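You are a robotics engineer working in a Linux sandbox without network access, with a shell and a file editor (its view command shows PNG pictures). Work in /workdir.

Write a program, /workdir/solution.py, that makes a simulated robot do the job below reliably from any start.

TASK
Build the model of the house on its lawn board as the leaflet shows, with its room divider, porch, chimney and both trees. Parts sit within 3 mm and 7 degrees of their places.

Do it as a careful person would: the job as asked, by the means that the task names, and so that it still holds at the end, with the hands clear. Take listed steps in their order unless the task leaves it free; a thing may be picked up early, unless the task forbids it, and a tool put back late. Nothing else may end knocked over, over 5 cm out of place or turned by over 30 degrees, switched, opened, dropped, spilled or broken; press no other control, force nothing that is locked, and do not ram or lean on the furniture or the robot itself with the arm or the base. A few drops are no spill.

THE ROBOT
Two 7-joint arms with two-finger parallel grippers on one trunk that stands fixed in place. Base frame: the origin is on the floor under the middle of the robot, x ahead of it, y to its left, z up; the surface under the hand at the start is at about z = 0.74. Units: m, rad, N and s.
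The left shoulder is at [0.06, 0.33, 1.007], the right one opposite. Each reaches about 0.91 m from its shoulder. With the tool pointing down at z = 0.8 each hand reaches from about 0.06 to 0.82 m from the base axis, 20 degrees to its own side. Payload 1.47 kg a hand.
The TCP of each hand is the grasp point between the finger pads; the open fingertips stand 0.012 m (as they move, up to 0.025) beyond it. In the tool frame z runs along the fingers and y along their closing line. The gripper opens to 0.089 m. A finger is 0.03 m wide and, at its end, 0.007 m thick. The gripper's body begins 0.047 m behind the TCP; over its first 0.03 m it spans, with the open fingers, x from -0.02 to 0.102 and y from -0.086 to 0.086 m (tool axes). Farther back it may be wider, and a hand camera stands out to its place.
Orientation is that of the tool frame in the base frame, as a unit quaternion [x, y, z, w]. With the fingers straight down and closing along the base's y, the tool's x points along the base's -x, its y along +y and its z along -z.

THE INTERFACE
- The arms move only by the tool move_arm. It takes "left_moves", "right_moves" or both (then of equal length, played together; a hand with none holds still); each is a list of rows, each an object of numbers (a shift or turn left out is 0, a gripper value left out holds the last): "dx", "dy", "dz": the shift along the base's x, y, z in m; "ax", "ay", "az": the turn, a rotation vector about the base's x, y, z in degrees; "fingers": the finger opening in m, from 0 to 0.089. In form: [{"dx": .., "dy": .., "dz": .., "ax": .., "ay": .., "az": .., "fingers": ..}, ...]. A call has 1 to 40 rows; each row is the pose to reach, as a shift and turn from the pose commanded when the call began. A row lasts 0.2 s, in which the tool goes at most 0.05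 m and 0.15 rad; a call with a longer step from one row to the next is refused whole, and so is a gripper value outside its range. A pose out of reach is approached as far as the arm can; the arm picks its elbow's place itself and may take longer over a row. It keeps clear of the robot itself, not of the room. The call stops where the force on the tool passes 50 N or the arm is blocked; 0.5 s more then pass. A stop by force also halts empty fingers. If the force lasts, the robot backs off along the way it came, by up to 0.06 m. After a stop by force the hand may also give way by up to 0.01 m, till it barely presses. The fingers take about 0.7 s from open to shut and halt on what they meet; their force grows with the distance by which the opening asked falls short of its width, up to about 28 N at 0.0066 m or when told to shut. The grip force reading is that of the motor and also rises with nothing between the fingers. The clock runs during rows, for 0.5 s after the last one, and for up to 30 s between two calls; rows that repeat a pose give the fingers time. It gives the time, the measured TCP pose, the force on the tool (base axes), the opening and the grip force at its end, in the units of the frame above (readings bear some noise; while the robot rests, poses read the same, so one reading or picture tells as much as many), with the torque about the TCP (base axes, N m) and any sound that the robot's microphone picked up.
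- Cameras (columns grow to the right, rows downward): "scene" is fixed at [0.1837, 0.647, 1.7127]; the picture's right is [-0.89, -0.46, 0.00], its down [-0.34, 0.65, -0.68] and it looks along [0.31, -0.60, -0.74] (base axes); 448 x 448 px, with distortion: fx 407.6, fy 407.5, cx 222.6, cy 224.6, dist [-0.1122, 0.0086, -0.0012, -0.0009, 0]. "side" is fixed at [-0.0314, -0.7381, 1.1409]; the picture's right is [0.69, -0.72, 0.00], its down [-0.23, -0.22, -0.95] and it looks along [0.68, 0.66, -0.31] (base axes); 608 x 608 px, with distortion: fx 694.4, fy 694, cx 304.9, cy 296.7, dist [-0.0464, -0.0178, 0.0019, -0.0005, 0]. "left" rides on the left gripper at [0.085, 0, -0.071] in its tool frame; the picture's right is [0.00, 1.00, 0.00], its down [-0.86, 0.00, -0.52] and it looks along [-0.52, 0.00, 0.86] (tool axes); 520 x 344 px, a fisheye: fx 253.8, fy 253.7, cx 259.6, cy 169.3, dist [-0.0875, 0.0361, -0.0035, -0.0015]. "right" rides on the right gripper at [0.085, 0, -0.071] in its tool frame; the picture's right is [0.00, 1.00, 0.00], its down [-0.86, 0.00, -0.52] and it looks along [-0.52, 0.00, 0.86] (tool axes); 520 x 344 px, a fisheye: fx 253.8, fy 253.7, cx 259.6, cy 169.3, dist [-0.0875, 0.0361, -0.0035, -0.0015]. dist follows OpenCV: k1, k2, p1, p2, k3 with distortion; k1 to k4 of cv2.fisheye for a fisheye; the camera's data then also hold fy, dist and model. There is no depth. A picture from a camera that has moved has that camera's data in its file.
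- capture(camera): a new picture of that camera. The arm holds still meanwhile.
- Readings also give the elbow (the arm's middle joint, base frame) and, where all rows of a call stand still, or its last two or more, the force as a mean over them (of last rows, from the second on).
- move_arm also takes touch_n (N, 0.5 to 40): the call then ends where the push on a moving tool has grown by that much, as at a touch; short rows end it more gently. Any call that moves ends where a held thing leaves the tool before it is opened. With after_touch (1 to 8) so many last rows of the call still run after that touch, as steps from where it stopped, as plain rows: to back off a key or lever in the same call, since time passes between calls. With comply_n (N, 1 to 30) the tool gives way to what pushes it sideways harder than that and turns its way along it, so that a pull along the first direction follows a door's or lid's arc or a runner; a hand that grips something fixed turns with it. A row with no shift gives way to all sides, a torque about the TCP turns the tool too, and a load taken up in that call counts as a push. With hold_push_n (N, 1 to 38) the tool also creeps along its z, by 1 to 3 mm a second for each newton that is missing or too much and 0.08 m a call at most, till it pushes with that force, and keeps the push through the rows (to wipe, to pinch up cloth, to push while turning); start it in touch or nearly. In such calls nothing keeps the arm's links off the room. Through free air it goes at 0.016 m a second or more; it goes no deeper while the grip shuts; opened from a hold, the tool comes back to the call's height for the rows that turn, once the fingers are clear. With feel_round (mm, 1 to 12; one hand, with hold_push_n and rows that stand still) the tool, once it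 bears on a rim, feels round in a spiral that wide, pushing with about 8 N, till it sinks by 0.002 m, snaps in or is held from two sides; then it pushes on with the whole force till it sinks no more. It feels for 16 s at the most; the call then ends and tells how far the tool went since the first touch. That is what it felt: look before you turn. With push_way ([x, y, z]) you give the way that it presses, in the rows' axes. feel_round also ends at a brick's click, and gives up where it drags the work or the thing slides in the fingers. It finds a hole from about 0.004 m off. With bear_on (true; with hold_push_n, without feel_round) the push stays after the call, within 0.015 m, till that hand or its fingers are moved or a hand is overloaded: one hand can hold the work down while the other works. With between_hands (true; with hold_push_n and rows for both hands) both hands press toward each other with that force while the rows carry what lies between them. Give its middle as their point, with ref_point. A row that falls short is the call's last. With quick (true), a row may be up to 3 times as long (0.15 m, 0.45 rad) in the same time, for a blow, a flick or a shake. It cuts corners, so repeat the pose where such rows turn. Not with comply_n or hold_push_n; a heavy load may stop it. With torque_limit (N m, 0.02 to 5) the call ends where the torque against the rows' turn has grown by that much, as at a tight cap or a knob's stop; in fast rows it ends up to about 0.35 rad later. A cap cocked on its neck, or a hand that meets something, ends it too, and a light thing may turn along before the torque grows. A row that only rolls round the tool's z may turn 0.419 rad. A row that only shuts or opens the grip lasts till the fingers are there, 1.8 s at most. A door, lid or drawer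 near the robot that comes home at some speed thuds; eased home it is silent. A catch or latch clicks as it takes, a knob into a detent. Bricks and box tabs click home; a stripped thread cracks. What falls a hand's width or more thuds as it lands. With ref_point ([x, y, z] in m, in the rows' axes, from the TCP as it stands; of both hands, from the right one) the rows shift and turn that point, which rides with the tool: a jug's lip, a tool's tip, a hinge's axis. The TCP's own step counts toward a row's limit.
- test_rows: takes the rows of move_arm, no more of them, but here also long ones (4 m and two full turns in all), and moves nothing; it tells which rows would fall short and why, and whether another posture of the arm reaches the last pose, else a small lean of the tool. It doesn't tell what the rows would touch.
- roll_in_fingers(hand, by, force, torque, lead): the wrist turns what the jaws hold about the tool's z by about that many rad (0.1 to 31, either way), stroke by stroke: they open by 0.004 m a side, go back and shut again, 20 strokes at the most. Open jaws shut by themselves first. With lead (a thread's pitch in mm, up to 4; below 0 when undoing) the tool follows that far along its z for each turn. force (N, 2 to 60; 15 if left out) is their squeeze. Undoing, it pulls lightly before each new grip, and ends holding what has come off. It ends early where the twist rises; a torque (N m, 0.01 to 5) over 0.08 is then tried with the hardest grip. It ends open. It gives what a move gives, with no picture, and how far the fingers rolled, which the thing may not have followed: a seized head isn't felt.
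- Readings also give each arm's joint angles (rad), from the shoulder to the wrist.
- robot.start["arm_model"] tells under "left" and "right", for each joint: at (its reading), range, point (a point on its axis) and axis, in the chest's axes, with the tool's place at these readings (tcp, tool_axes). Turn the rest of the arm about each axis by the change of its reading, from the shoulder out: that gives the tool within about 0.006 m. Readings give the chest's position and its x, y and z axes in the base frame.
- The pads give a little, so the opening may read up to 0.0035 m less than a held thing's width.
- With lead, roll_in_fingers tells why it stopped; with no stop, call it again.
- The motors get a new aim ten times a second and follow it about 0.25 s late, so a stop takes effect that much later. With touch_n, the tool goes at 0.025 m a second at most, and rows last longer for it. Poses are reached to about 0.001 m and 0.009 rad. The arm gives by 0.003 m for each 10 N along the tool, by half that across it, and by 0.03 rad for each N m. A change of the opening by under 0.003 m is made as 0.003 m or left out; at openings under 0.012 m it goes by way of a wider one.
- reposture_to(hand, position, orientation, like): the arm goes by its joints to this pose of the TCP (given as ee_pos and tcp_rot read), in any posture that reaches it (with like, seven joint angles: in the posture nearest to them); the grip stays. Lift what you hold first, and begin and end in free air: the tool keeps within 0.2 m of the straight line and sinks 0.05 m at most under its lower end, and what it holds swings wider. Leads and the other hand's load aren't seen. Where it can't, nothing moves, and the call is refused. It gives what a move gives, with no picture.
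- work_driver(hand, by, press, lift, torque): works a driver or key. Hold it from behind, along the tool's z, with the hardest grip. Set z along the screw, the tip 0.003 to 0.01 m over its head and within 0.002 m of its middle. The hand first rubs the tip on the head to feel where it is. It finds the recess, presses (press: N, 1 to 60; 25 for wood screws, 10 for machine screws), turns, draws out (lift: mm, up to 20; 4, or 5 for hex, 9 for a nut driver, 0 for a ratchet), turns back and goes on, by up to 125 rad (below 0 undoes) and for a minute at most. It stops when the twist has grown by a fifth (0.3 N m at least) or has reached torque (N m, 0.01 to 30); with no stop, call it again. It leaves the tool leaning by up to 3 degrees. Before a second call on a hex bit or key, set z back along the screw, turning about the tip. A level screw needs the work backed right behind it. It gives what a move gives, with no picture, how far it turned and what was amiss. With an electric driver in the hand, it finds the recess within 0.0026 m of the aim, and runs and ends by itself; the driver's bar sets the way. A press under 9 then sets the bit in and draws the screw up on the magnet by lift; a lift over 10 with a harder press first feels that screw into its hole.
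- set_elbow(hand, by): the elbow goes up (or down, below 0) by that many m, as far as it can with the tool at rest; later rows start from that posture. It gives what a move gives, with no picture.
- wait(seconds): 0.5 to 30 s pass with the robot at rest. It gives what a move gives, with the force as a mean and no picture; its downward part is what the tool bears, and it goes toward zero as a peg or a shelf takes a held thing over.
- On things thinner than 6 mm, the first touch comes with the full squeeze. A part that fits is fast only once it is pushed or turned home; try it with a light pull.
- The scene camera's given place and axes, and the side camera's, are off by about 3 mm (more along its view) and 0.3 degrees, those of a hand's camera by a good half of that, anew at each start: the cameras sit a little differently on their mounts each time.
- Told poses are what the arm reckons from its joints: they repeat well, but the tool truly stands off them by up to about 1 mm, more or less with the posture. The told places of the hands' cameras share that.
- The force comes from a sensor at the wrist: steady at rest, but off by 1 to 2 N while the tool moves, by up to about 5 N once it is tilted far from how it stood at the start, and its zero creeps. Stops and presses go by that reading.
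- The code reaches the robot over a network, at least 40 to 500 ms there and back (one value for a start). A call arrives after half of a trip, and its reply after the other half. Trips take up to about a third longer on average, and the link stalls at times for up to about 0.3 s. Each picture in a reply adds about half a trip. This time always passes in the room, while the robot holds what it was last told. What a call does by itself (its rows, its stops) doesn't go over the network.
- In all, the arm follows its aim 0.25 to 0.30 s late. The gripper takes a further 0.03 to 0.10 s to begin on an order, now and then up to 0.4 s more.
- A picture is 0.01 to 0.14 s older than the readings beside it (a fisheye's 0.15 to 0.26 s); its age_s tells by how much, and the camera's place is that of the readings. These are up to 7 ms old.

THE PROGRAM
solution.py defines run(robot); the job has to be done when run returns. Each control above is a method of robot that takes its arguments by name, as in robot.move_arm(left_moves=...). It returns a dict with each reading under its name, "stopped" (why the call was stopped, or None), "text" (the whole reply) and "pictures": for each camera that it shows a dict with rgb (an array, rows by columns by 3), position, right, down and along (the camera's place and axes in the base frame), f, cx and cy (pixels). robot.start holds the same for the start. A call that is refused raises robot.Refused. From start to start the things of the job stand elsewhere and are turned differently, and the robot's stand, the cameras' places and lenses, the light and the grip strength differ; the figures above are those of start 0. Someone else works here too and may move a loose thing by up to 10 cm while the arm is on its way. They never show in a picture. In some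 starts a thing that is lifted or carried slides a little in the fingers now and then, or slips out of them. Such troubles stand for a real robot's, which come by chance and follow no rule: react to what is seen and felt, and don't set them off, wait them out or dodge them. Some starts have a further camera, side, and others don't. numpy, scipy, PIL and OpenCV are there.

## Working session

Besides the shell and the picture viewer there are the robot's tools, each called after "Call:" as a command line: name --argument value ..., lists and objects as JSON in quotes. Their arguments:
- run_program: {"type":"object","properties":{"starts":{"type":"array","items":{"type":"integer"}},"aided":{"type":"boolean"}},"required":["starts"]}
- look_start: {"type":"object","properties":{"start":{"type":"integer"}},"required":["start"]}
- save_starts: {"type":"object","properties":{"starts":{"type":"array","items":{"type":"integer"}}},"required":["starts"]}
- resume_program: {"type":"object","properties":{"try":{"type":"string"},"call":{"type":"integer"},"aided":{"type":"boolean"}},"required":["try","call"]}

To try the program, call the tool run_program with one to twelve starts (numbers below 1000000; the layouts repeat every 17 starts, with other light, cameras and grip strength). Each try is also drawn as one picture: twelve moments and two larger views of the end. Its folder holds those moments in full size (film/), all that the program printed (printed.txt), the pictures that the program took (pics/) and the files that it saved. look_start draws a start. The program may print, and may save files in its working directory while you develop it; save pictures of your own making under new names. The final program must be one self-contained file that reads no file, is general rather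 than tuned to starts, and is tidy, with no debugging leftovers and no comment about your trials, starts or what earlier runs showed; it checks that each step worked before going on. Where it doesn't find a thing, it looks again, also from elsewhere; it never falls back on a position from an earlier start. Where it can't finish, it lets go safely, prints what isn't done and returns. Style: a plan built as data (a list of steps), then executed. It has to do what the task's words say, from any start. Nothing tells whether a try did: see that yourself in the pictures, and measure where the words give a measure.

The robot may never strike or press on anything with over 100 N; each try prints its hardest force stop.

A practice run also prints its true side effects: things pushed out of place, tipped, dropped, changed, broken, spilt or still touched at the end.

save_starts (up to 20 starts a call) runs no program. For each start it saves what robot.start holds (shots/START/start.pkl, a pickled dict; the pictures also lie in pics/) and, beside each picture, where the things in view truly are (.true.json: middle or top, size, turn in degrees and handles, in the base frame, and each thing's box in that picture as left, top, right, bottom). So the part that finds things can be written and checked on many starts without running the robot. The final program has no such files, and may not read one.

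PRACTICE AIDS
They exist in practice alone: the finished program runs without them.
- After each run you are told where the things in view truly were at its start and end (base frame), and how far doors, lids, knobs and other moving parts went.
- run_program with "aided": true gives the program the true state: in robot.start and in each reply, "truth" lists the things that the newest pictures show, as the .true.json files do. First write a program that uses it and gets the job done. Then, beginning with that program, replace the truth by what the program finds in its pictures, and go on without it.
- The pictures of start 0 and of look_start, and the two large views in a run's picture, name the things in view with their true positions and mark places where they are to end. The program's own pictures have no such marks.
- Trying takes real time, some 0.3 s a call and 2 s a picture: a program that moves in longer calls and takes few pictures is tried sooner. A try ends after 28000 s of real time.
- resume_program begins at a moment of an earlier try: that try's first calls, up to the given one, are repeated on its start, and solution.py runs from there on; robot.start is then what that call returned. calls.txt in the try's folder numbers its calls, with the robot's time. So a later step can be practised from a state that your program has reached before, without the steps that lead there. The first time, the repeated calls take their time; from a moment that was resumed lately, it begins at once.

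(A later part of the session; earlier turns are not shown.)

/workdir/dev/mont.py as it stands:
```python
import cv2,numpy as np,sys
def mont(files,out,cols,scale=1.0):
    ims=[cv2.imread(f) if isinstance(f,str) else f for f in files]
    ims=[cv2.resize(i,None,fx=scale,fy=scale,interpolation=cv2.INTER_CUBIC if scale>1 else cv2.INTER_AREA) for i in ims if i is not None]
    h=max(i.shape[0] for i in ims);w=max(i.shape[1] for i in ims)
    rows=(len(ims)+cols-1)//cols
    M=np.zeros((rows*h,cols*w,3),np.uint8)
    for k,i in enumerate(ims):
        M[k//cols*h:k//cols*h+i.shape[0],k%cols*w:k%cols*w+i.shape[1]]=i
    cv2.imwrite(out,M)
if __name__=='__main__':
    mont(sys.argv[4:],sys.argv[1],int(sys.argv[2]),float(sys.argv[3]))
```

```bash
cd /workdir; cat src/7_job.py | sed -n 1,330p
```

```text
# ---------------------------------------------------------------------------- the job

@dataclass
class Seat:
    """Where a part goes, and how it is brought there."""
    place: np.ndarray           # its pose on the board or stand
    gates: tuple = (12,)        # heights over that, in mm, at which the aim is checked
    aside: tuple = (0, 0)       # how far, in mm, it keeps from its neighbours on the way down


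PLAN = [
    ("survey",),
    ("draw_near", "rack", 3.3),
    ("build", "divider", Seat(socket(-35, 25, 90))),
    ("build", "door", Seat(socket(0, -26))),
    ("build", "doorway wall", Seat(socket(0, -26), (72, 48, 12), (0, -2.5))),
    ("draw_near", "board", 3.5),
    ("build", "window wall", Seat(socket(0, 76), (72, 12), (0, 2.5))),
    ("build", "gable", Seat(socket(81, 25, 90), (79, 12), (2.5, 0))),
    ("build", "gable", Seat(socket(-81, 25, 90), (79, 12), (-2.5, 0))),
    ("push_back", "rack"),
    ("build", "column", Seat(socket(-28, -54))),
    ("build", "column", Seat(socket(28, -54))),
    ("inspect",),
    ("build", "canopy", Seat(socket(0, -54, 90, 48), (23, 11), (0, -2))),
    ("build", "roof", Seat(socket(0, 25, 0, 55.5))),
    ("build", "chimney", Seat(socket(50, 53), (109, 12))),
    ("push_back", "board"),
    ("build", "maple", Seat(socket(122, -55))),
    ("build", "fir", Seat(socket(-122, -55))),
    ("inspect",),
    ("withdraw",),
]
SURVEY = [(0.42, 0.38, 30), (0.62, 0.36, 25), (0.62, 0.10, 0), (0.42, 0.10, 0)]     # x, outward, heading
SECOND_LOOK = [(0.60, 0.50, -40), (0.65, 0.30, -70), (0.62, 0.05, -150), (0.48, 0.15, -100)]
NUDGES = [(0, 0), (0, 0), (1, 0), (-1, 0), (0, 1), (0, -1), (2, 0), (-2, 0)]        # mm, while seeking a slot
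ATTEMPTS = 16
LEEWAY = 0.025      # how far from its place the board or the rack may be left


class Job:
    """Carries out the steps of the plan."""

    def __init__(self, robot):
        self.hands = [Hand(robot, side) for side in HANDS]
        self.scene = Scene()
        self.planner = Planner(self.scene, self.hands)
        self.board = self.scene.stands["board"]
        self.seats = {}     # of the parts that are due so far, in their order
        self.pulls = {}     # where the board or the rack stood, and how it was drawn from there

    # ------------------------------------------------------------------ getting about

    def other(self, hand):
        return self.hands[hand is self.hands[0]]

    def fly(self, hand, goal, joints=None):
        """Takes a hand up, and over to a pose at the flying height."""
        rise = self.planner.ascent(hand, hand.frame)[1:]
        if rise:
            hand.move(*rise, step=0.045)
        joints = hand.arm.posture(goal) if joints is None else joints
        try:
            hand.reposture(goal, joints)
        except Trouble:
            hand.shift(0.06 * unit(self.resting(hand)[:3, 3] - hand.frame[:3, 3]))
            hand.reposture(goal, joints)

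    def resting(self, hand):
        return pose((*RESTING * [1, hand.outward], self.scene.table + FLYING_HEIGHT + 0.02),
                    about(Z, -70 * hand.outward) @ about(Y, -25) @ DOWN)

    def rest(self, hand):
        goal = self.resting(hand)
        if gap(hand.frame, goal)[0] > 0.01:
            self.fly(hand, goal)

    def watch(self, worker, tool):
        """Brings the other hand to where it sees the worker set a part down; gives the hands that can look."""
        watcher, room = self.other(worker), Envelope(WIDE_OPEN, 0.04, 0.04)
        body = gripper_shade(WIDE_OPEN).cloud
        cloud = np.vstack([self.scene.cloud(), apply(worker.frame, body), apply(tool, body)])
        for goal, _ in self.planner.lookout(watcher, tool[:3, 3] + 0.03 * tool[:3, 2]):
            if not any(room.hits(each, cloud) for each in trace([watcher.frame, goal], 0.05)) \
                    and watcher.can_follow([goal]):
                watcher.move(goal, step=0.045, fingers=WIDE_OPEN)
                return [worker, watcher]
        return [worker]

    # ------------------------------------------------------------------ looking

    def look(self, hand, with_tint=False):
        view = hand.look()
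        view.table, view.grippers = self.scene.table, [thing for each in self.hands for thing in each.outline()]
        view.balance(self.scene.known, (0.25, 0.1, 0.05) if with_tint else (0.06, 0.06), with_tint)
        return view

    def sweep(self, hand, stations, with_tint=False):
        """Pictures of one half of the table."""
        self.rest(self.other(hand))
        views = []
        for x, outward, heading in stations:
            tool = pose((x, outward * hand.outward, self.scene.table + FLYING_HEIGHT + 0.02),
                        about(Z, heading * hand.outward) @ DOWN)
            if not views:
                self.fly(hand, tool)
            hand.move(tool, step=0.045, **({} if self.scene.group(hand.tool)[1:] else {"fingers": WIDE_OPEN}))
            views.append(self.look(hand, with_tint))
        return views

    def survey(self):
        views = []
        for hand in self.hands:
            views += self.sweep(hand, SURVEY, with_tint=True)
            hand.calibrate(views[-len(SURVEY):])
        for root in self.scene.loose * 2:
            if self.scene.locate(root, views) and root is self.board:
                self.scene.table = self.board.frame[2, 3] - BOARD_HEIGHT * MM
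        self.find_all()
        self.scene.chart(views)

    def find(self, root):
        """Makes sure that it is known where a loose thing is; if it has been missed before, by more pictures."""
        views = []
        for stations in (SURVEY, SECOND_LOOK):
            if root.local is None:
                views += [view for hand in self.hands for view in self.sweep(hand, stations)]
                if stations is SECOND_LOOK or not root.misses:
                    for other in [*(other for other in self.scene.loose if other.local is not None), root]:
                        self.scene.locate(other, views)
        if root.local is None:
            raise Trouble(f"the {root.name} is nowhere to be seen")

    def find_all(self):
        for root in self.scene.loose:
            self.find(root)

    def remeasure(self, base, views):
        if base and not self.scene.locate(base, views):
            base.lose()
            raise Trouble(f"the {base.name} is not where it was")

    def sight(self, hands, part, base, **options):
        """Measures a part, held or standing, and the board or stand under it, in the same pictures."""
        views = [self.look(hand) for hand in hands]
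        self.remeasure(base, views)
        self.scene.track(part, base, views, **options)

    def look_over(self):
        """Sees from both sides how the parts of the model stand that later ones don't cover."""
        parts, views = [part for part in self.seats if part.base is self.board], []
        for hand in self.hands if parts else ():
            self.rest(self.other(hand))
            for goal, joints in itertools.islice(self.planner.lookout(hand, self.board.middle), 1):
                self.fly(hand, goal, joints)
                views.append(self.look(hand))
        if views:
            self.remeasure(self.board, views)
            for part in [part for k, part in enumerate(parts) if not part.is_under(parts[k + 1:])]:
                self.scene.confirm(part, views, settled=True)

    # ------------------------------------------------------------------ handling one part

    def take(self, part, plan):
        """Looks at a part from above and from close by, and pinches it."""
        hand, giver, root = plan.hand, self.other(plan.hand), part.base or part
        self.planner.tried.append((part, hand, plan.hold))
        if root is not giver.tool:
            self.rest(giver)
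        self.fly(hand, plan.descent[0], plan.joints)
        for path in (None, plan.descent):
            if path:
                hand.move(*path, fingers=plan.pinch.opening)
            view = self.look(hand)
            self.scene.review(view)
            if root is giver.tool:
                self.scene.track(part, None, [self.look(giver), view])
            elif not self.scene.locate(root, [view]):
                root.doubt()
                raise Trouble("it is not where it was")
            if np.any(np.greater(gap(part.stance @ plan.hold, plan.start @ plan.hold), (0.008, 8))):
                raise Trouble("it has moved")
        if part.base in self.scene.stands.values():
            self.scene.track(part, root, [view])
        self.pinch(part, plan)
        if root is giver.tool:
            giver.grip(giver.pinch.opening)
            giver.move(backed(giver.frame, 2 * STAND_OFF), step=0.015)
            self.rest(giver)

    @staticmethod
    def clearance(part, tool, opening):
        """How far the fingertips are over the underside of a part."""
        return Envelope(opening, 0).extent(tool, 2).min() - apply(part.frame, part.shape.hull)[:, 2].min()

    def pinch(self, part, plan):
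        """Goes in from the stand-off and shuts the fingers on a part."""
        hand, tool, handed = plan.hand, part.stance @ plan.hold, part.base is self.other(plan.hand).tool
        if not hand.can_follow([tool] if handed else [tool, *plan.route[::4], plan.route[-1], plan.goal @ plan.hold]):
            raise Trouble("the arm can't follow the path")
        lean = apply((part.frame - part.stance) @ plan.hold, 0.012 * Z)
        hand.move(shifted(backed(tool, STAND_OFF - 0.01), lean))
        if np.linalg.norm(lean) > 0.003:
            hand.approach(shifted(tool, lean))
        hand.approach(tool)
        part.frame = part.stance
        clearance = self.clearance(part, tool, plan.pinch.opening)
        if part.base is None and -0.003 < clearance < 0.007 and (plan.pinch.across < 30 or part.name == "column"):
            hand.hover(clearance)
        if any(plan.pinch.snug):
            step = part.frame[:3, :3] @ plan.pinch.snug * MM
            hand.shift(step, step=1.5 * MM, touch=4)
            part.frame = shifted(part.frame, (hand.frame - tool)[:3, 3] - 0.6 * step)
        hand.grip(0)
        if hand.width < 0.002 and not handed:
            part.doubt()
        if not -0.004 < hand.width - plan.pinch.width < 0.002:
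            raise Trouble(f"the fingers closed on {hand.width / MM:.1f} mm")
        error = inverse(hand.frame) @ part.frame @ plan.hold
        hand.pinch, part.base = plan.pinch, hand.tool
        part.local = pose(error[:3, 3] * [1, 0, 1], turn(turn_vector(error[:3, :3]) * Y)) @ inverse(plan.hold)
        part.grasped = part.local

    def holds(self, hand, part):
        return part.base is hand.tool and hand.width > hand.pinch.width - 0.005

    def carry(self, hand, part, goal, route=None):
        """Lifts the held part and takes it over to above a pose."""
        route = route or self.planner.onward(hand, part, goal)
        if not route:
            raise Trouble("it can't be carried there")
        hand.shift(min(0.015, route[0][2, 3] - hand.frame[2, 3]) * Z, step=0.005)
        hand.move(*route, step=0.032)

    def steer(self, hand, part, goal):
        """Brings the held part to a pose near by, as exactly as the arm allows."""
        if np.linalg.norm((goal - part.frame)[:2, 3]) > 0.02:
            raise Trouble("it is no longer over its place")
        hand.move(goal @ inverse(part.local), step=0.01)
        for _ in range(3):
            error = goal[:3, 3] - part.frame[:3, 3]
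            if np.linalg.norm(error[:2]) < 0.35 * MM:
                break
            hand.shift(error)

    def insert(self, hand, part, base, place, seat):
        """Lowers the held part through its gates into its seat, and lets go of it there."""
        def goal(height, aside=(0, 0)):
            return shifted(base.frame @ place, base.frame[:3, :3] @ np.r_[aside, height] * MM)

        def height():
            return (part.frame[2, 3] - goal(0)[2, 3]) / MM

        def levels():
            return goal(0)[2, 3], goal(FOOT)[2, 3]

        hands = self.watch(hand, goal(0) @ inverse(part.local))
        self.sight(hands, part, base)
        for gate in [gate for gate in seat.gates if gate < height() + 20]:
            for nudge in NUDGES:
                self.steer(hand, part, goal(height(), np.add(seat.aside, nudge)))
                if hand.shift((gate - height()) * MM * Z, step=0.005, touch=5):
                    self.sight(hands, part, base, settled=True)
                    break
                self.sight(hands, part, base, levels=levels())
                hand.shift(0.008 * Z)
            else:
                raise Trouble("something is in its way")
        drift = np.zeros(2)     # by how much the arm comes down beside its aim
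        for nudge in NUDGES:
            aim = np.multiply(seat.aside, 0.1) + nudge
            self.steer(hand, part, goal(seat.gates[-1], aim - drift))
            hand.shift(-(height() + 6) * MM * Z, step=1.5 * MM, touch=7)
            if 1.2 < height() < FOOT - 1.2:
                hand.shift(-(height() + 3) * MM * Z, step=1.5 * MM, touch=12)
            self.sight(hands, part, base, settled=True, levels=levels())
            if np.max(apply(part.frame - goal(0), part.shape.hull)[:, 2]) < 3.8 * MM:
                break
            drift = np.clip(drift + 0.6 * ((part.frame - goal(0, aim))[:3, 3] @ base.frame[:3, :2]) / MM, -2, 2)
            hand.shift((seat.gates[-1] - height() + 2) * MM * Z, step=0.005)
            self.sight(hands, part, base)
        else:
            hand.shift((seat.gates[0] + 5 - height()) * MM * Z, step=0.005)
            raise Trouble("it does not go home")
        self.release(hand, part, base)
        part.local, views = place, [self.look(each) for each in hands]
        self.remeasure(base, views)
        self.scene.confirm(part, views)
        if not part.sits(base, place):
            raise Trouble("it did not stay in its place")

    def lay_down(self, hand, part, goal):
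        """Sets the held part on the table."""
        self.sight(self.watch(hand, goal @ inverse(part.local)), part, None)
        hand.move(shifted(goal @ inverse(part.local), 0.012 * Z), step=0.02)
        hand.shift(-0.015 * Z, step=1.5 * MM, touch=4)
        self.release(hand, part, None)
        if not self.scene.locate(part, [self.look(hand)]):
            part.lose()
            raise Trouble(f"the {part.name} did not stay where it was laid")

    def release(self, hand, part, base):
        part.attach(base)
        hand.grip(hand.pinch.opening)
        hand.move(backed(hand.frame, STAND_OFF), step=0.012)

    def free_hands(self):
        """Opens the hands after a mishap; what they still hold is set down on the table."""
        for hand in self.hands:
            for part in self.scene.group(hand.tool)[1:]:
                if not self.holds(hand, part):
                    part.lose()
            is_low = hand.frame[2, 3] < self.scene.table + FLYING_HEIGHT
            if is_low and hand.width < 0.085 and not self.scene.group(hand.tool)[1:]:
                hand.grip(min(hand.width + 0.012, WIDE_OPEN))
                hand.move(backed(hand.frame, 0.03), step=0.012)
        for hand in self.hands:
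            for part in self.scene.group(hand.tool)[1:]:
                self.set_aside(hand, part)

    def set_aside(self, hand, part):
        """Lays the held part on a free spot, or else lowers it where it is until it rests."""
        self.rest(self.other(hand))
        for goal, route in self.planner.restings(hand, part, self.free_spots(part)):
            self.carry(hand, part, goal, route)
            return self.lay_down(hand, part, goal)
        hand.shift((self.scene.table - hand.frame[2, 3]) * Z, step=0.005, touch=4)
        self.release(hand, part, None)
```

```bash
cd /workdir; cat src/7_job.py | sed -n 330,630p
```

```text
        self.release(hand, part, None)
        part.lose()

    def persist(self, what, action, remedy=None):
        """Tries an action a few times; after each mishap it frees the hands and sees how things stand."""
        for count in range(ATTEMPTS):
            try:
                if count:
                    self.free_hands()
                    self.find_all()
                    self.look_over()
                self.find_all()
                if count > 2 and remedy:
                    remedy()
                return action()
            except Trouble as trouble:
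                print(f"{what}: {trouble}")
        raise Trouble(f"the {what} could not be done")

    # ------------------------------------------------------------------ making room

    def lane(self, name):
        """Poses that cover where the board or the rack is drawn, and where the fingers push it back."""
        home, pull = self.pulls[name]
        end = pull + 0.03 * unit(pull) * (np.linalg.norm(pull) > LEEWAY)
        return [shifted(home, share * end) for share in (0, 0.5, 1)]

    def free_spots(self, part):
        lanes = [apply(frame, SHAPES[name].cloud) for name in self.pulls for frame in self.lane(name)]
        return self.planner.spots(part, lanes)

    def unblock(self, part, ways, fixed=()):
        """The first of some ways to move a part, or None; parts that hinder it are moved off, unless they are fixed."""
        near = [other for other in self.scene.strays
                if other not in (part, *fixed) and np.linalg.norm(other.middle - part.middle) < 0.15]
        near.sort(key=lambda other: np.linalg.norm(other.middle - part.middle))
        for count in range(len(near) + 1):
            for plan in ways(near[:count]):
                if count == 0:
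                    return plan
                hindrance = near[count - 1]
                return self.park(hindrance, (part, *fixed)) and self.unblock(part, ways, (hindrance, *fixed))

    def park(self, part, fixed=()):
        """Moves a loose part out of the way, if it can: the maple, which stands badly, into the holder."""
        holder = self.scene.stands["holder"]
        for place in TREE_SOCKETS if part.name == "maple" and holder.local is not None else ():
            for plan in self.planner.transfers(part, [part.frame], [holder.frame @ place]):
                self.bring(part, plan, holder, Seat(place))
                return True
        return self.lay_anew(part, fixed=fixed)

    def remove(self, part, fixed=()):
        """Insists on moving a loose part out of the way."""
        if not self.park(part, fixed):
            self.slide(part)
            raise Trouble(f"the {part.name} is still in the way")

    def lay_anew(self, part, onward=None, fixed=()):
        """Lays a loose part on a free spot, if it can; with onward, on one from which that finds a way."""
        def ways(ignoring):
            return self.planner.detours(part, self.free_spots(part), ignoring, onward)

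        plan = self.unblock(part, ways, fixed)
        if plan:
            self.take(part, plan)
            self.carry(plan.hand, part, plan.goal, plan.route)
            self.lay_down(plan.hand, part, plan.goal)
        return bool(plan)

    def slide(self, part):
        """Pushes or draws a part that can't be pinched where it lies to a better place, with the shut fingertips."""
        for way, run_up, (hand, tool, arrival) in self.planner.slides(part):
            self.planner.tried.append((part, unit(way)))
            self.arrive(hand, arrival, part, 0)
            is_low = self.clearance(part, tool, 0) < 0.003
            part.lose()
            if run_up:
                hand.approach(tool)
                if is_low:
                    hand.hover(0.002)
                hand.shift(way + run_up * unit(way), step=0.005, touch=4)
                hand.shift(-0.003 * unit(way))
            elif not hand.move(shifted(tool, -0.006 * Z), step=0.004, touch=3):
                hand.rub(way, 6)
            hand.move(backed(hand.frame, STAND_OFF))
            return
        part.doubt()

    def arrive(self, hand, arrival, root, opening):
        """Brings the empty hand to the stand-off of a stroke, and checks that the thing to be moved is still there."""
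        _, joints, descent = arrival
        self.rest(self.other(hand))
        self.fly(hand, descent[0], joints)
        hand.move(*descent, fingers=opening)
        before = root.frame
        if not self.scene.locate(root, [self.look(hand)]):
            root.doubt()
        if root.local is None or root.error(before)[0] > 0.008:
            raise Trouble(f"the {root.name} is not where it was")

    def hand_over(self, part, plan, goal):
        """Holds a part out to the other hand; gives the way for that to take it on."""
        giver = plan.hand
        self.take(part, plan)
        self.carry(giver, part, plan.goal, plan.route)
        self.sight([giver], part, None)
        for meeting in self.planner.meetings(part, giver):
            meeting = min(meeting @ part.symmetries(), key=lambda each: gap(each, part.frame)[1])
            tool = meeting @ inverse(part.local)
            onward = self.planner.takeover(part, giver, plan.pinch, meeting, inverse(part.local), [goal], margin=0.002)
            if onward and gap(tool, giver.frame)[1] < 70 and giver.can_follow([tool]):
                giver.move(tool, step=0.02)
                return onward
        raise Trouble("the other hand can't take it over")

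    def choose(self, part, goal):
        """A way to take a part to a pose, after laying it anew or holding it out to the other hand if need be."""
        for kind in (self.planner.transfers, self.planner.handovers):
            def ways(starts, ignoring):
                return kind(part, starts, [goal], ignoring)

            plan = self.unblock(part, lambda ignoring: ways([part.stance], ignoring))
            if not plan and part.base is None and self.lay_anew(part, ways):
                plan = next(ways([part.frame], ()), None)
                if not plan:
                    raise Trouble("it did not come to lie as planned")
            if plan:
                return plan if kind == self.planner.transfers else self.hand_over(part, plan, goal)
        if part.base is None:
            self.slide(part)
        raise Trouble("there was no way to take it from where it lay")

    def bring(self, part, plan, base, seat):
        """Takes a part to a seat; if it won't go in, it is put back where it came from."""
        hand, source, origin = plan.hand, part.base, upright(part.local)
        place = min(seat.place @ part.symmetries(), key=lambda each: gap(base.frame @ each, plan.goal)[1])
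        self.take(part, plan)
        for route in (plan.route, None):
            try:
                self.find(base)
                self.carry(hand, part, base.frame @ place, route)
                return self.insert(hand, part, base, place, seat)
            except Trouble as trouble:
                if not self.holds(hand, part):
                    raise
                print(f"{part.name}: {trouble}")
        if source in self.scene.stands.values() and source is not base:
            self.find(source)
            self.carry(hand, part, source.frame @ origin)
            self.insert(hand, part, source, origin, Seat(origin))
        raise Trouble("it had to be put down")

    # ------------------------------------------------------------------ the steps

    def build(self, name, seat):
        """Adds a part to the model."""
        def remedy():
            if self.planner.effort(part, self.board.frame @ seat.place) > 2:
                self.draw_near("board", 2)

        part = next(part for part in self.scene.parts if part.name == name and part not in self.seats)
        self.seats[part] = seat
        self.planner.tried.clear()
        self.persist(name, self.complete, remedy)

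    def complete(self):
        """Brings each part that is due and isn't in its seat there, after clearing the board of stray ones."""
        for part, seat in [(part, seat) for part, seat in self.seats.items() if not part.sits(self.board, seat.place)]:
            for other in self.scene.strays:
                spot = apply(inverse(self.board.frame), other.middle)
                if other is not part and np.all(np.abs(spot[:2]) < (0.15, 0.1)):
                    self.remove(other, [part])
            self.find_all()
            self.bring(part, self.choose(part, self.board.frame @ seat.place), self.board, seat)

    def needed_pull(self, stand, effort):
        """How far the board or the rack must come for the arms to work on all of it within some effort."""
        if stand is self.board:
            parts = {part.name: part for part in self.scene.parts if part.base is not stand}
            poses = [(parts[name], shifted(stand.frame @ seat.place, seat.gates[0] * MM * Z))
                     for _, name, seat in (step for step in PLAN if step[0] == "build") if name in parts]
        else:
            poses = [(part, shifted(part.frame, 0.06 * Z)) for part in self.scene.group(stand)[1:]]
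        for pull in np.arange(0, 0.2, 0.02)[:, None] * -stand.frame[:3, 1] * [1, 1, 0]:
            limit = 0.8 * effort if pull.any() else effort
            if all(self.planner.effort(part, shifted(frame, pull)) < limit for part, frame in poses):
                break
        return pull

    def draw_near(self, name, effort):
        """Draws the board or the rack closer by a wall that stands in it, if it is too far away."""
        stand = self.scene.stands[name]
        walls = [part for part in self.scene.group(stand) if part.name in dict(STOCK["rack"])]

        def attempt():
            pull = self.needed_pull(stand, effort)
            if not pull.any() or not walls:
                return
            wall = min(walls, key=lambda part: part.middle[0])
            home = self.pulls[name][0] if name in self.pulls else stand.frame
            self.pulls[name] = home, stand.frame[:3, 3] - home[:3, 3] + pull
            for part in reversed(self.scene.strays):
                if part.base is None and any(touches(stand.shape, frame, apply(part.frame, part.shape.cloud), 0.012)
                                             for frame in self.lane(name)):
                    self.remove(part)
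            self.drag(stand, wall, pull)
            if self.needed_pull(stand, effort).any():
                raise Trouble("it is still too far away")

        if not any(part.name == "roof" for part in self.scene.group(self.board)):
            self.planner.tried.clear()
            self.persist(f"pull on the {name}", attempt)

    def drag(self, stand, wall, way):
        """Moves a board or rack by one of its walls, and leaves that wall upright."""
        plan, place = self.choose(wall, shifted(wall.stance, way)), upright(wall.local)
        self.take(wall, plan)
        hand, before = plan.hand, plan.hand.frame
        try:
            hand.shift(way + 0.004 * unit(way), step=0.005, touch=20)
            stand.frame = shifted(stand.frame, (hand.frame - before)[:3, 3] * [1, 1, 0] - 0.003 * unit(way))
            if self.scene.locate(stand, [self.look(hand)]):
                hand.move(stand.frame @ place @ inverse(wall.local), step=0.005, touch=10)
        finally:
            self.release(hand, wall, stand)
            wall.local = place
        self.sight([hand], wall, stand)

    def push_back(self, name):
        """Pushes the board or the rack back to where it was drawn from."""
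        stand, (home, _) = self.scene.stands[name], self.pulls.get(name, (None, None))

        def missing():
            self.find(stand)
            return (home - stand.frame)[:3, 3] @ stand.frame[:3, 1]

        def attempt():
            if missing() > LEEWAY:
                self.shove(stand, missing())
            if missing() > LEEWAY:
                raise Trouble("it is not back yet")

        if home is not None:
            self.persist(f"push on the {name}", attempt)
            del self.pulls[name]

    def shove(self, stand, distance):
        """Pushes a board or rack away, with the open fingertips against its near side."""
        self.find(stand)
        way = stand.frame[:3, 1]
        point = np.r_[apply(stand.frame, (stand.shape.hull[:, 1].min() - 0.035) * Y)[:2], self.scene.table + 0.004]
        group = self.scene.group(stand)
        cloud = np.vstack([self.scene.cloud(without=group),
                           *(apply(part.frame, part.shape.cloud) + distance * way for part in group[1:])])
        stroke = self.planner.stroke(point, (distance + 0.02) * way, leaning(way, (180, 0)), WIDE_OPEN, cloud)
        if not stroke:
            raise Trouble("there is no room for the fingers")
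        hand, tool, arrival = stroke
        self.arrive(hand, arrival, stand, WIDE_OPEN)
        hand.approach(tool)
        hand.shift((distance + 0.019) * way, step=0.005, touch=20)
        stand.frame = shifted(stand.frame, max((hand.frame[:3, 3] - tool[:3, 3]) @ way - 0.019, 0) * way)
        hand.move(shifted(hand.frame, -0.02 * way), shifted(hand.frame, 0.08 * Z - 0.02 * way), step=0.02)
        if not self.scene.locate(stand, [self.look(hand)]):
            stand.lose()

    def inspect(self):
        """Looks the model over, and sets again whatever has left its place."""
        def attempt():
            self.look_over()
            self.find_all()
            self.complete()

        self.persist("check of the model", attempt)

    def withdraw(self):
        """Lets go of everything, and takes both hands away from the table."""
        for _ in range(3):
            with suppress(Trouble):
                self.free_hands()
                for hand in self.hands:
                    self.rest(hand)
                return


def run(robot):
    job, left = Job(robot), list(PLAN)
    try:
        while left:
            action, *arguments = left[0]
            getattr(job, action)(*arguments)
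            left.pop(0)
        print("The house is built.")
    except Exception as trouble:
        print(f"Stopped: {trouble}.")
        print("Not done:", ", ".join(" ".join(step[:2]) for step in left if step[0] != "withdraw"))
        job.withdraw()
```

View /workdir/runs/035_start171/film.png

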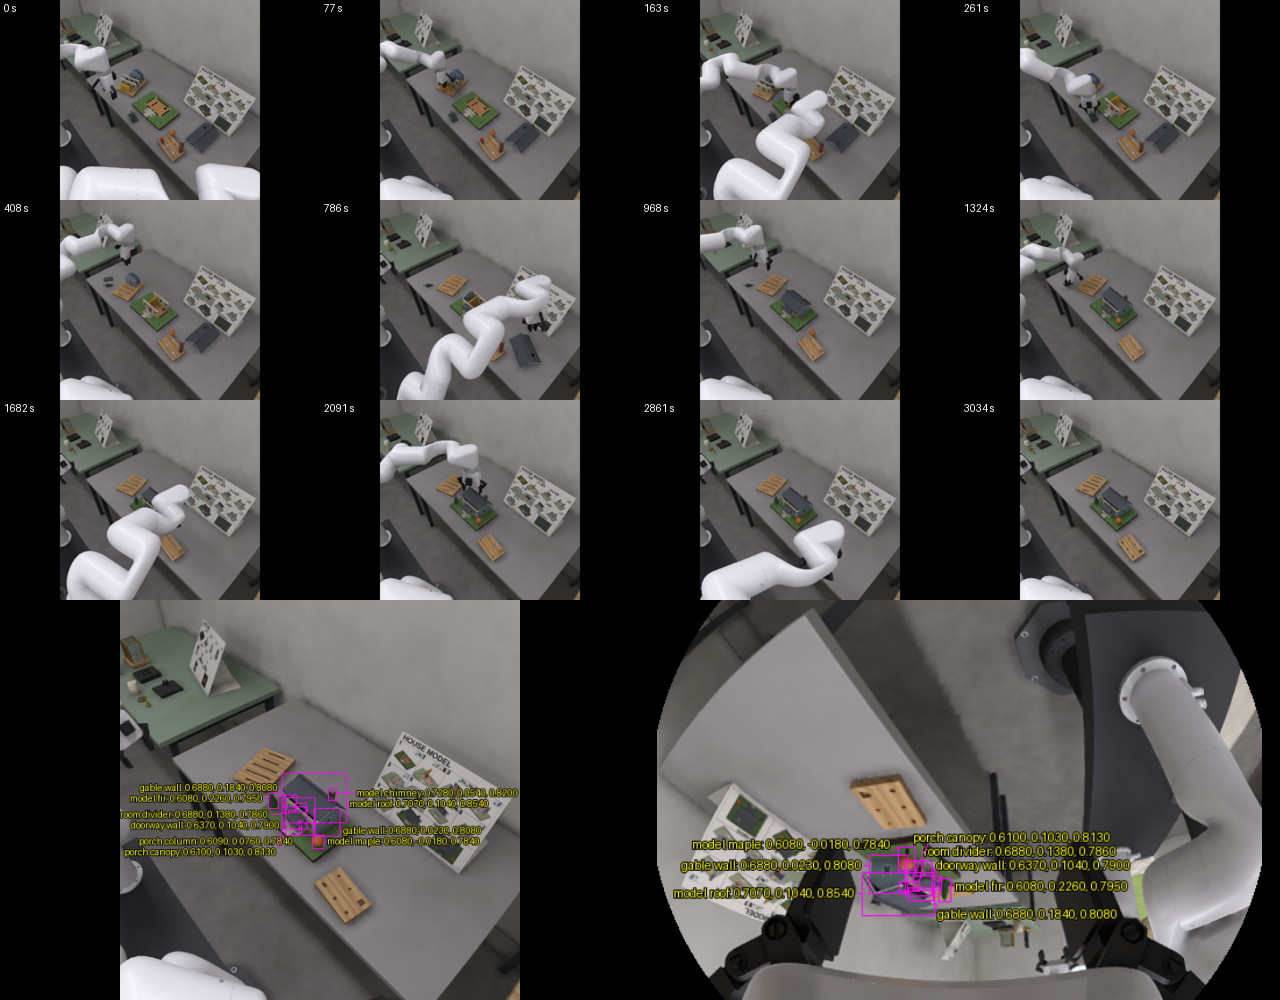

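```bash
cd /workdir; awk '$2>=900 && $2<=1330' runs/035_start171/calls.txt | cut -c1-110 | awk '{printf "%s %s %s %s| ", $1,$2,$4,$5} END {print ""}' | fold -w 220; cd dev; export OMP_NUM_THREADS=1 OPENBLAS_NUM_THREADS=1; D=0.5 python3 cl.py 35.171 900 1330 0.66 0.05 0.80 0.14
```

```text
528 900.0 capture | 529 900.2 capture | 530 904.6 move_arm | 531 906.3 move_arm | 532 906.4 capture | 533 906.6 capture | 534 910.9 move_arm | 535 912.9 reposture_to | 536 914.2 move_arm | 537 919.1 reposture_to | 538 91
9.2 capture | 539 920.6 move_arm | 540 922.2 move_arm | 541 927.3 reposture_to | 542 929.0 reposture_to | 543 929.1 capture | 544 930.3 move_arm | 545 932.2 reposture_to | 546 934.4 reposture_to | 547 934.5 capture | 548
 938.2 move_arm | 549 941.0 reposture_to | 550 941.1 capture | 551 942.6 move_arm | 552 944.1 move_arm | 553 946.8 reposture_to | 554 948.6 reposture_to | 555 948.7 capture | 556 949.9 move_arm | 557 951.6 reposture_to |
 558 953.8 reposture_to | 559 953.9 capture | 560 956.9 move_arm | 561 959.1 reposture_to | 562 964.1 reposture_to | 563 965.2 move_arm | 564 965.3 capture | 565 967.4 move_arm | 566 967.5 capture | 567 969.7 move_arm | 
568 969.8 capture | 569 971.7 move_arm | 570 971.9 capture | 571 976.8 reposture_to | 572 981.8 reposture_to | 573 982.8 move_arm | 574 982.9 capture | 575 985.0 move_arm | 576 985.2 capture | 577 987.5 move_arm | 578 98
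7.6 capture | 579 989.7 move_arm | 580 989.8 capture | 581 996.9 reposture_to | 582 997.0 capture | 583 1002.1 reposture_to | 584 1004.0 reposture_to | 585 1004.1 capture | 586 1005.3 move_arm | 587 1007.0 reposture_to |
 588 1010.1 reposture_to | 589 1010.2 capture | 590 1014.6 move_arm | 591 1017.7 reposture_to | 592 1017.8 capture | 593 1020.3 reposture_to | 594 1022.9 reposture_to | 595 1023.0 capture | 596 1025.0 move_arm | 597 1026
.8 reposture_to | 598 1029.8 reposture_to | 599 1029.9 capture | 600 1034.2 move_arm | 601 1040.3 reposture_to | 602 1040.4 capture | 603 1046.6 reposture_to | 604 1048.5 reposture_to | 605 1048.6 capture | 606 1049.8 mo
ve_arm | 607 1051.4 reposture_to | 608 1054.4 reposture_to | 609 1054.5 capture | 610 1058.6 move_arm | 611 1060.8 reposture_to | 612 1063.5 reposture_to | 613 1063.6 capture | 614 1066.9 reposture_to | 615 1067.0 captur
e | 616 1068.2 move_arm | 617 1070.1 reposture_to | 618 1072.3 reposture_to | 619 1072.5 capture | 620 1075.4 move_arm | 621 1077.6 reposture_to | 622 1081.3 reposture_to | 623 1081.4 capture | 624 1085.8 reposture_to | 
625 1085.9 capture | 626 1087.1 move_arm | 627 1088.9 reposture_to | 628 1091.2 reposture_to | 629 1091.4 capture | 630 1094.4 move_arm | 631 1096.8 reposture_to | 632 1099.9 reposture_to | 633 1100.0 capture | 634 1103.
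9 reposture_to | 635 1104.0 capture | 636 1105.3 move_arm | 637 1107.2 reposture_to | 638 1110.2 reposture_to | 639 1110.3 capture | 640 1114.3 move_arm | 641 1116.2 reposture_to | 642 1116.3 capture | 643 1118.9 repostu
re_to | 644 1121.5 reposture_to | 645 1121.6 capture | 646 1123.6 move_arm | 647 1125.5 reposture_to | 648 1128.5 reposture_to | 649 1128.6 capture | 650 1132.5 move_arm | 651 1134.7 reposture_to | 652 1138.6 reposture_t
o | 653 1138.7 capture | 654 1141.7 move_arm | 655 1141.8 capture | 656 1142.1 test_rows | 657 1143.2 move_arm | 658 1145.7 move_arm | 659 1147.0 move_arm | 660 1148.7 move_arm | 661 1151.7 move_arm | 662 1152.6 move_arm
 | 663 1152.7 test_rows | 664 1155.4 move_arm | 665 1155.5 capture | 666 1155.7 capture | 667 1161.2 move_arm | 668 1162.3 move_arm | 669 1163.4 move_arm | 670 1164.5 move_arm | 671 1167.0 move_arm | 672 1167.1 capture |
 673 1167.3 capture | 674 1172.4 move_arm | 675 1173.5 move_arm | 676 1176.7 move_arm | 677 1176.8 capture | 678 1177.0 capture | 679 1182.0 move_arm | 680 1183.6 move_arm | 681 1183.7 capture | 682 1183.9 capture | 683 
1187.2 move_arm | 684 1188.7 move_arm | 685 1189.8 move_arm | 686 1191.3 reposture_to | 687 1193.0 move_arm | 688 1195.5 reposture_to | 689 1196.6 move_arm | 690 1196.7 capture | 691 1198.6 move_arm | 692 1198.8 capture 
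| 693 1201.0 move_arm | 694 1201.1 capture | 695 1203.2 move_arm | 696 1203.3 capture | 697 1208.2 reposture_to | 698 1213.2 reposture_to | 699 1214.3 move_arm | 700 1214.4 capture | 701 1216.5 move_arm | 702 1216.6 capt
ure | 703 1218.9 move_arm | 704 1219.0 capture | 705 1220.9 move_arm | 706 1221.0 capture | 707 1234.6 reposture_to | 708 1236.3 reposture_to | 709 1236.4 capture | 710 1237.6 move_arm | 711 1240.1 reposture_to | 712 124
3.1 reposture_to | 713 1243.2 capture | 714 1247.2 move_arm | 715 1252.1 reposture_to | 716 1252.2 capture | 717 1255.2 move_arm | 718 1255.3 capture | 719 1255.7 test_rows | 720 1256.7 move_arm | 721 1259.2 move_arm | 7
22 1260.7 move_arm | 723 1262.4 move_arm | 724 1266.7 move_arm | 725 1270.9 move_arm | 726 1271.1 test_rows | 727 1274.5 move_arm | 728 1274.7 capture | 729 1274.8 capture | 730 1279.8 move_arm | 731 1280.9 move_arm | 73
2 1282.0 move_arm | 733 1283.0 move_arm | 734 1285.9 move_arm | 735 1286.0 capture | 736 1286.3 capture | 737 1291.3 move_arm | 738 1294.5 move_arm | 739 1294.6 capture | 740 1294.8 capture | 741 1300.1 move_arm | 742 13
01.8 move_arm | 743 1301.9 capture | 744 1302.1 capture | 745 1305.8 move_arm | 746 1308.6 reposture_to | 747 1309.7 move_arm | 748 1313.3 reposture_to | 749 1313.4 capture | 750 1316.5 move_arm | 751 1316.6 capture | 75
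2 1316.8 test_rows | 753 1318.1 move_arm | 754 1320.5 move_arm | 755 1322.0 move_arm | 756 1323.7 move_arm | 757 1328.2 move_arm | 758 1328.3 test_rows | 
61
```

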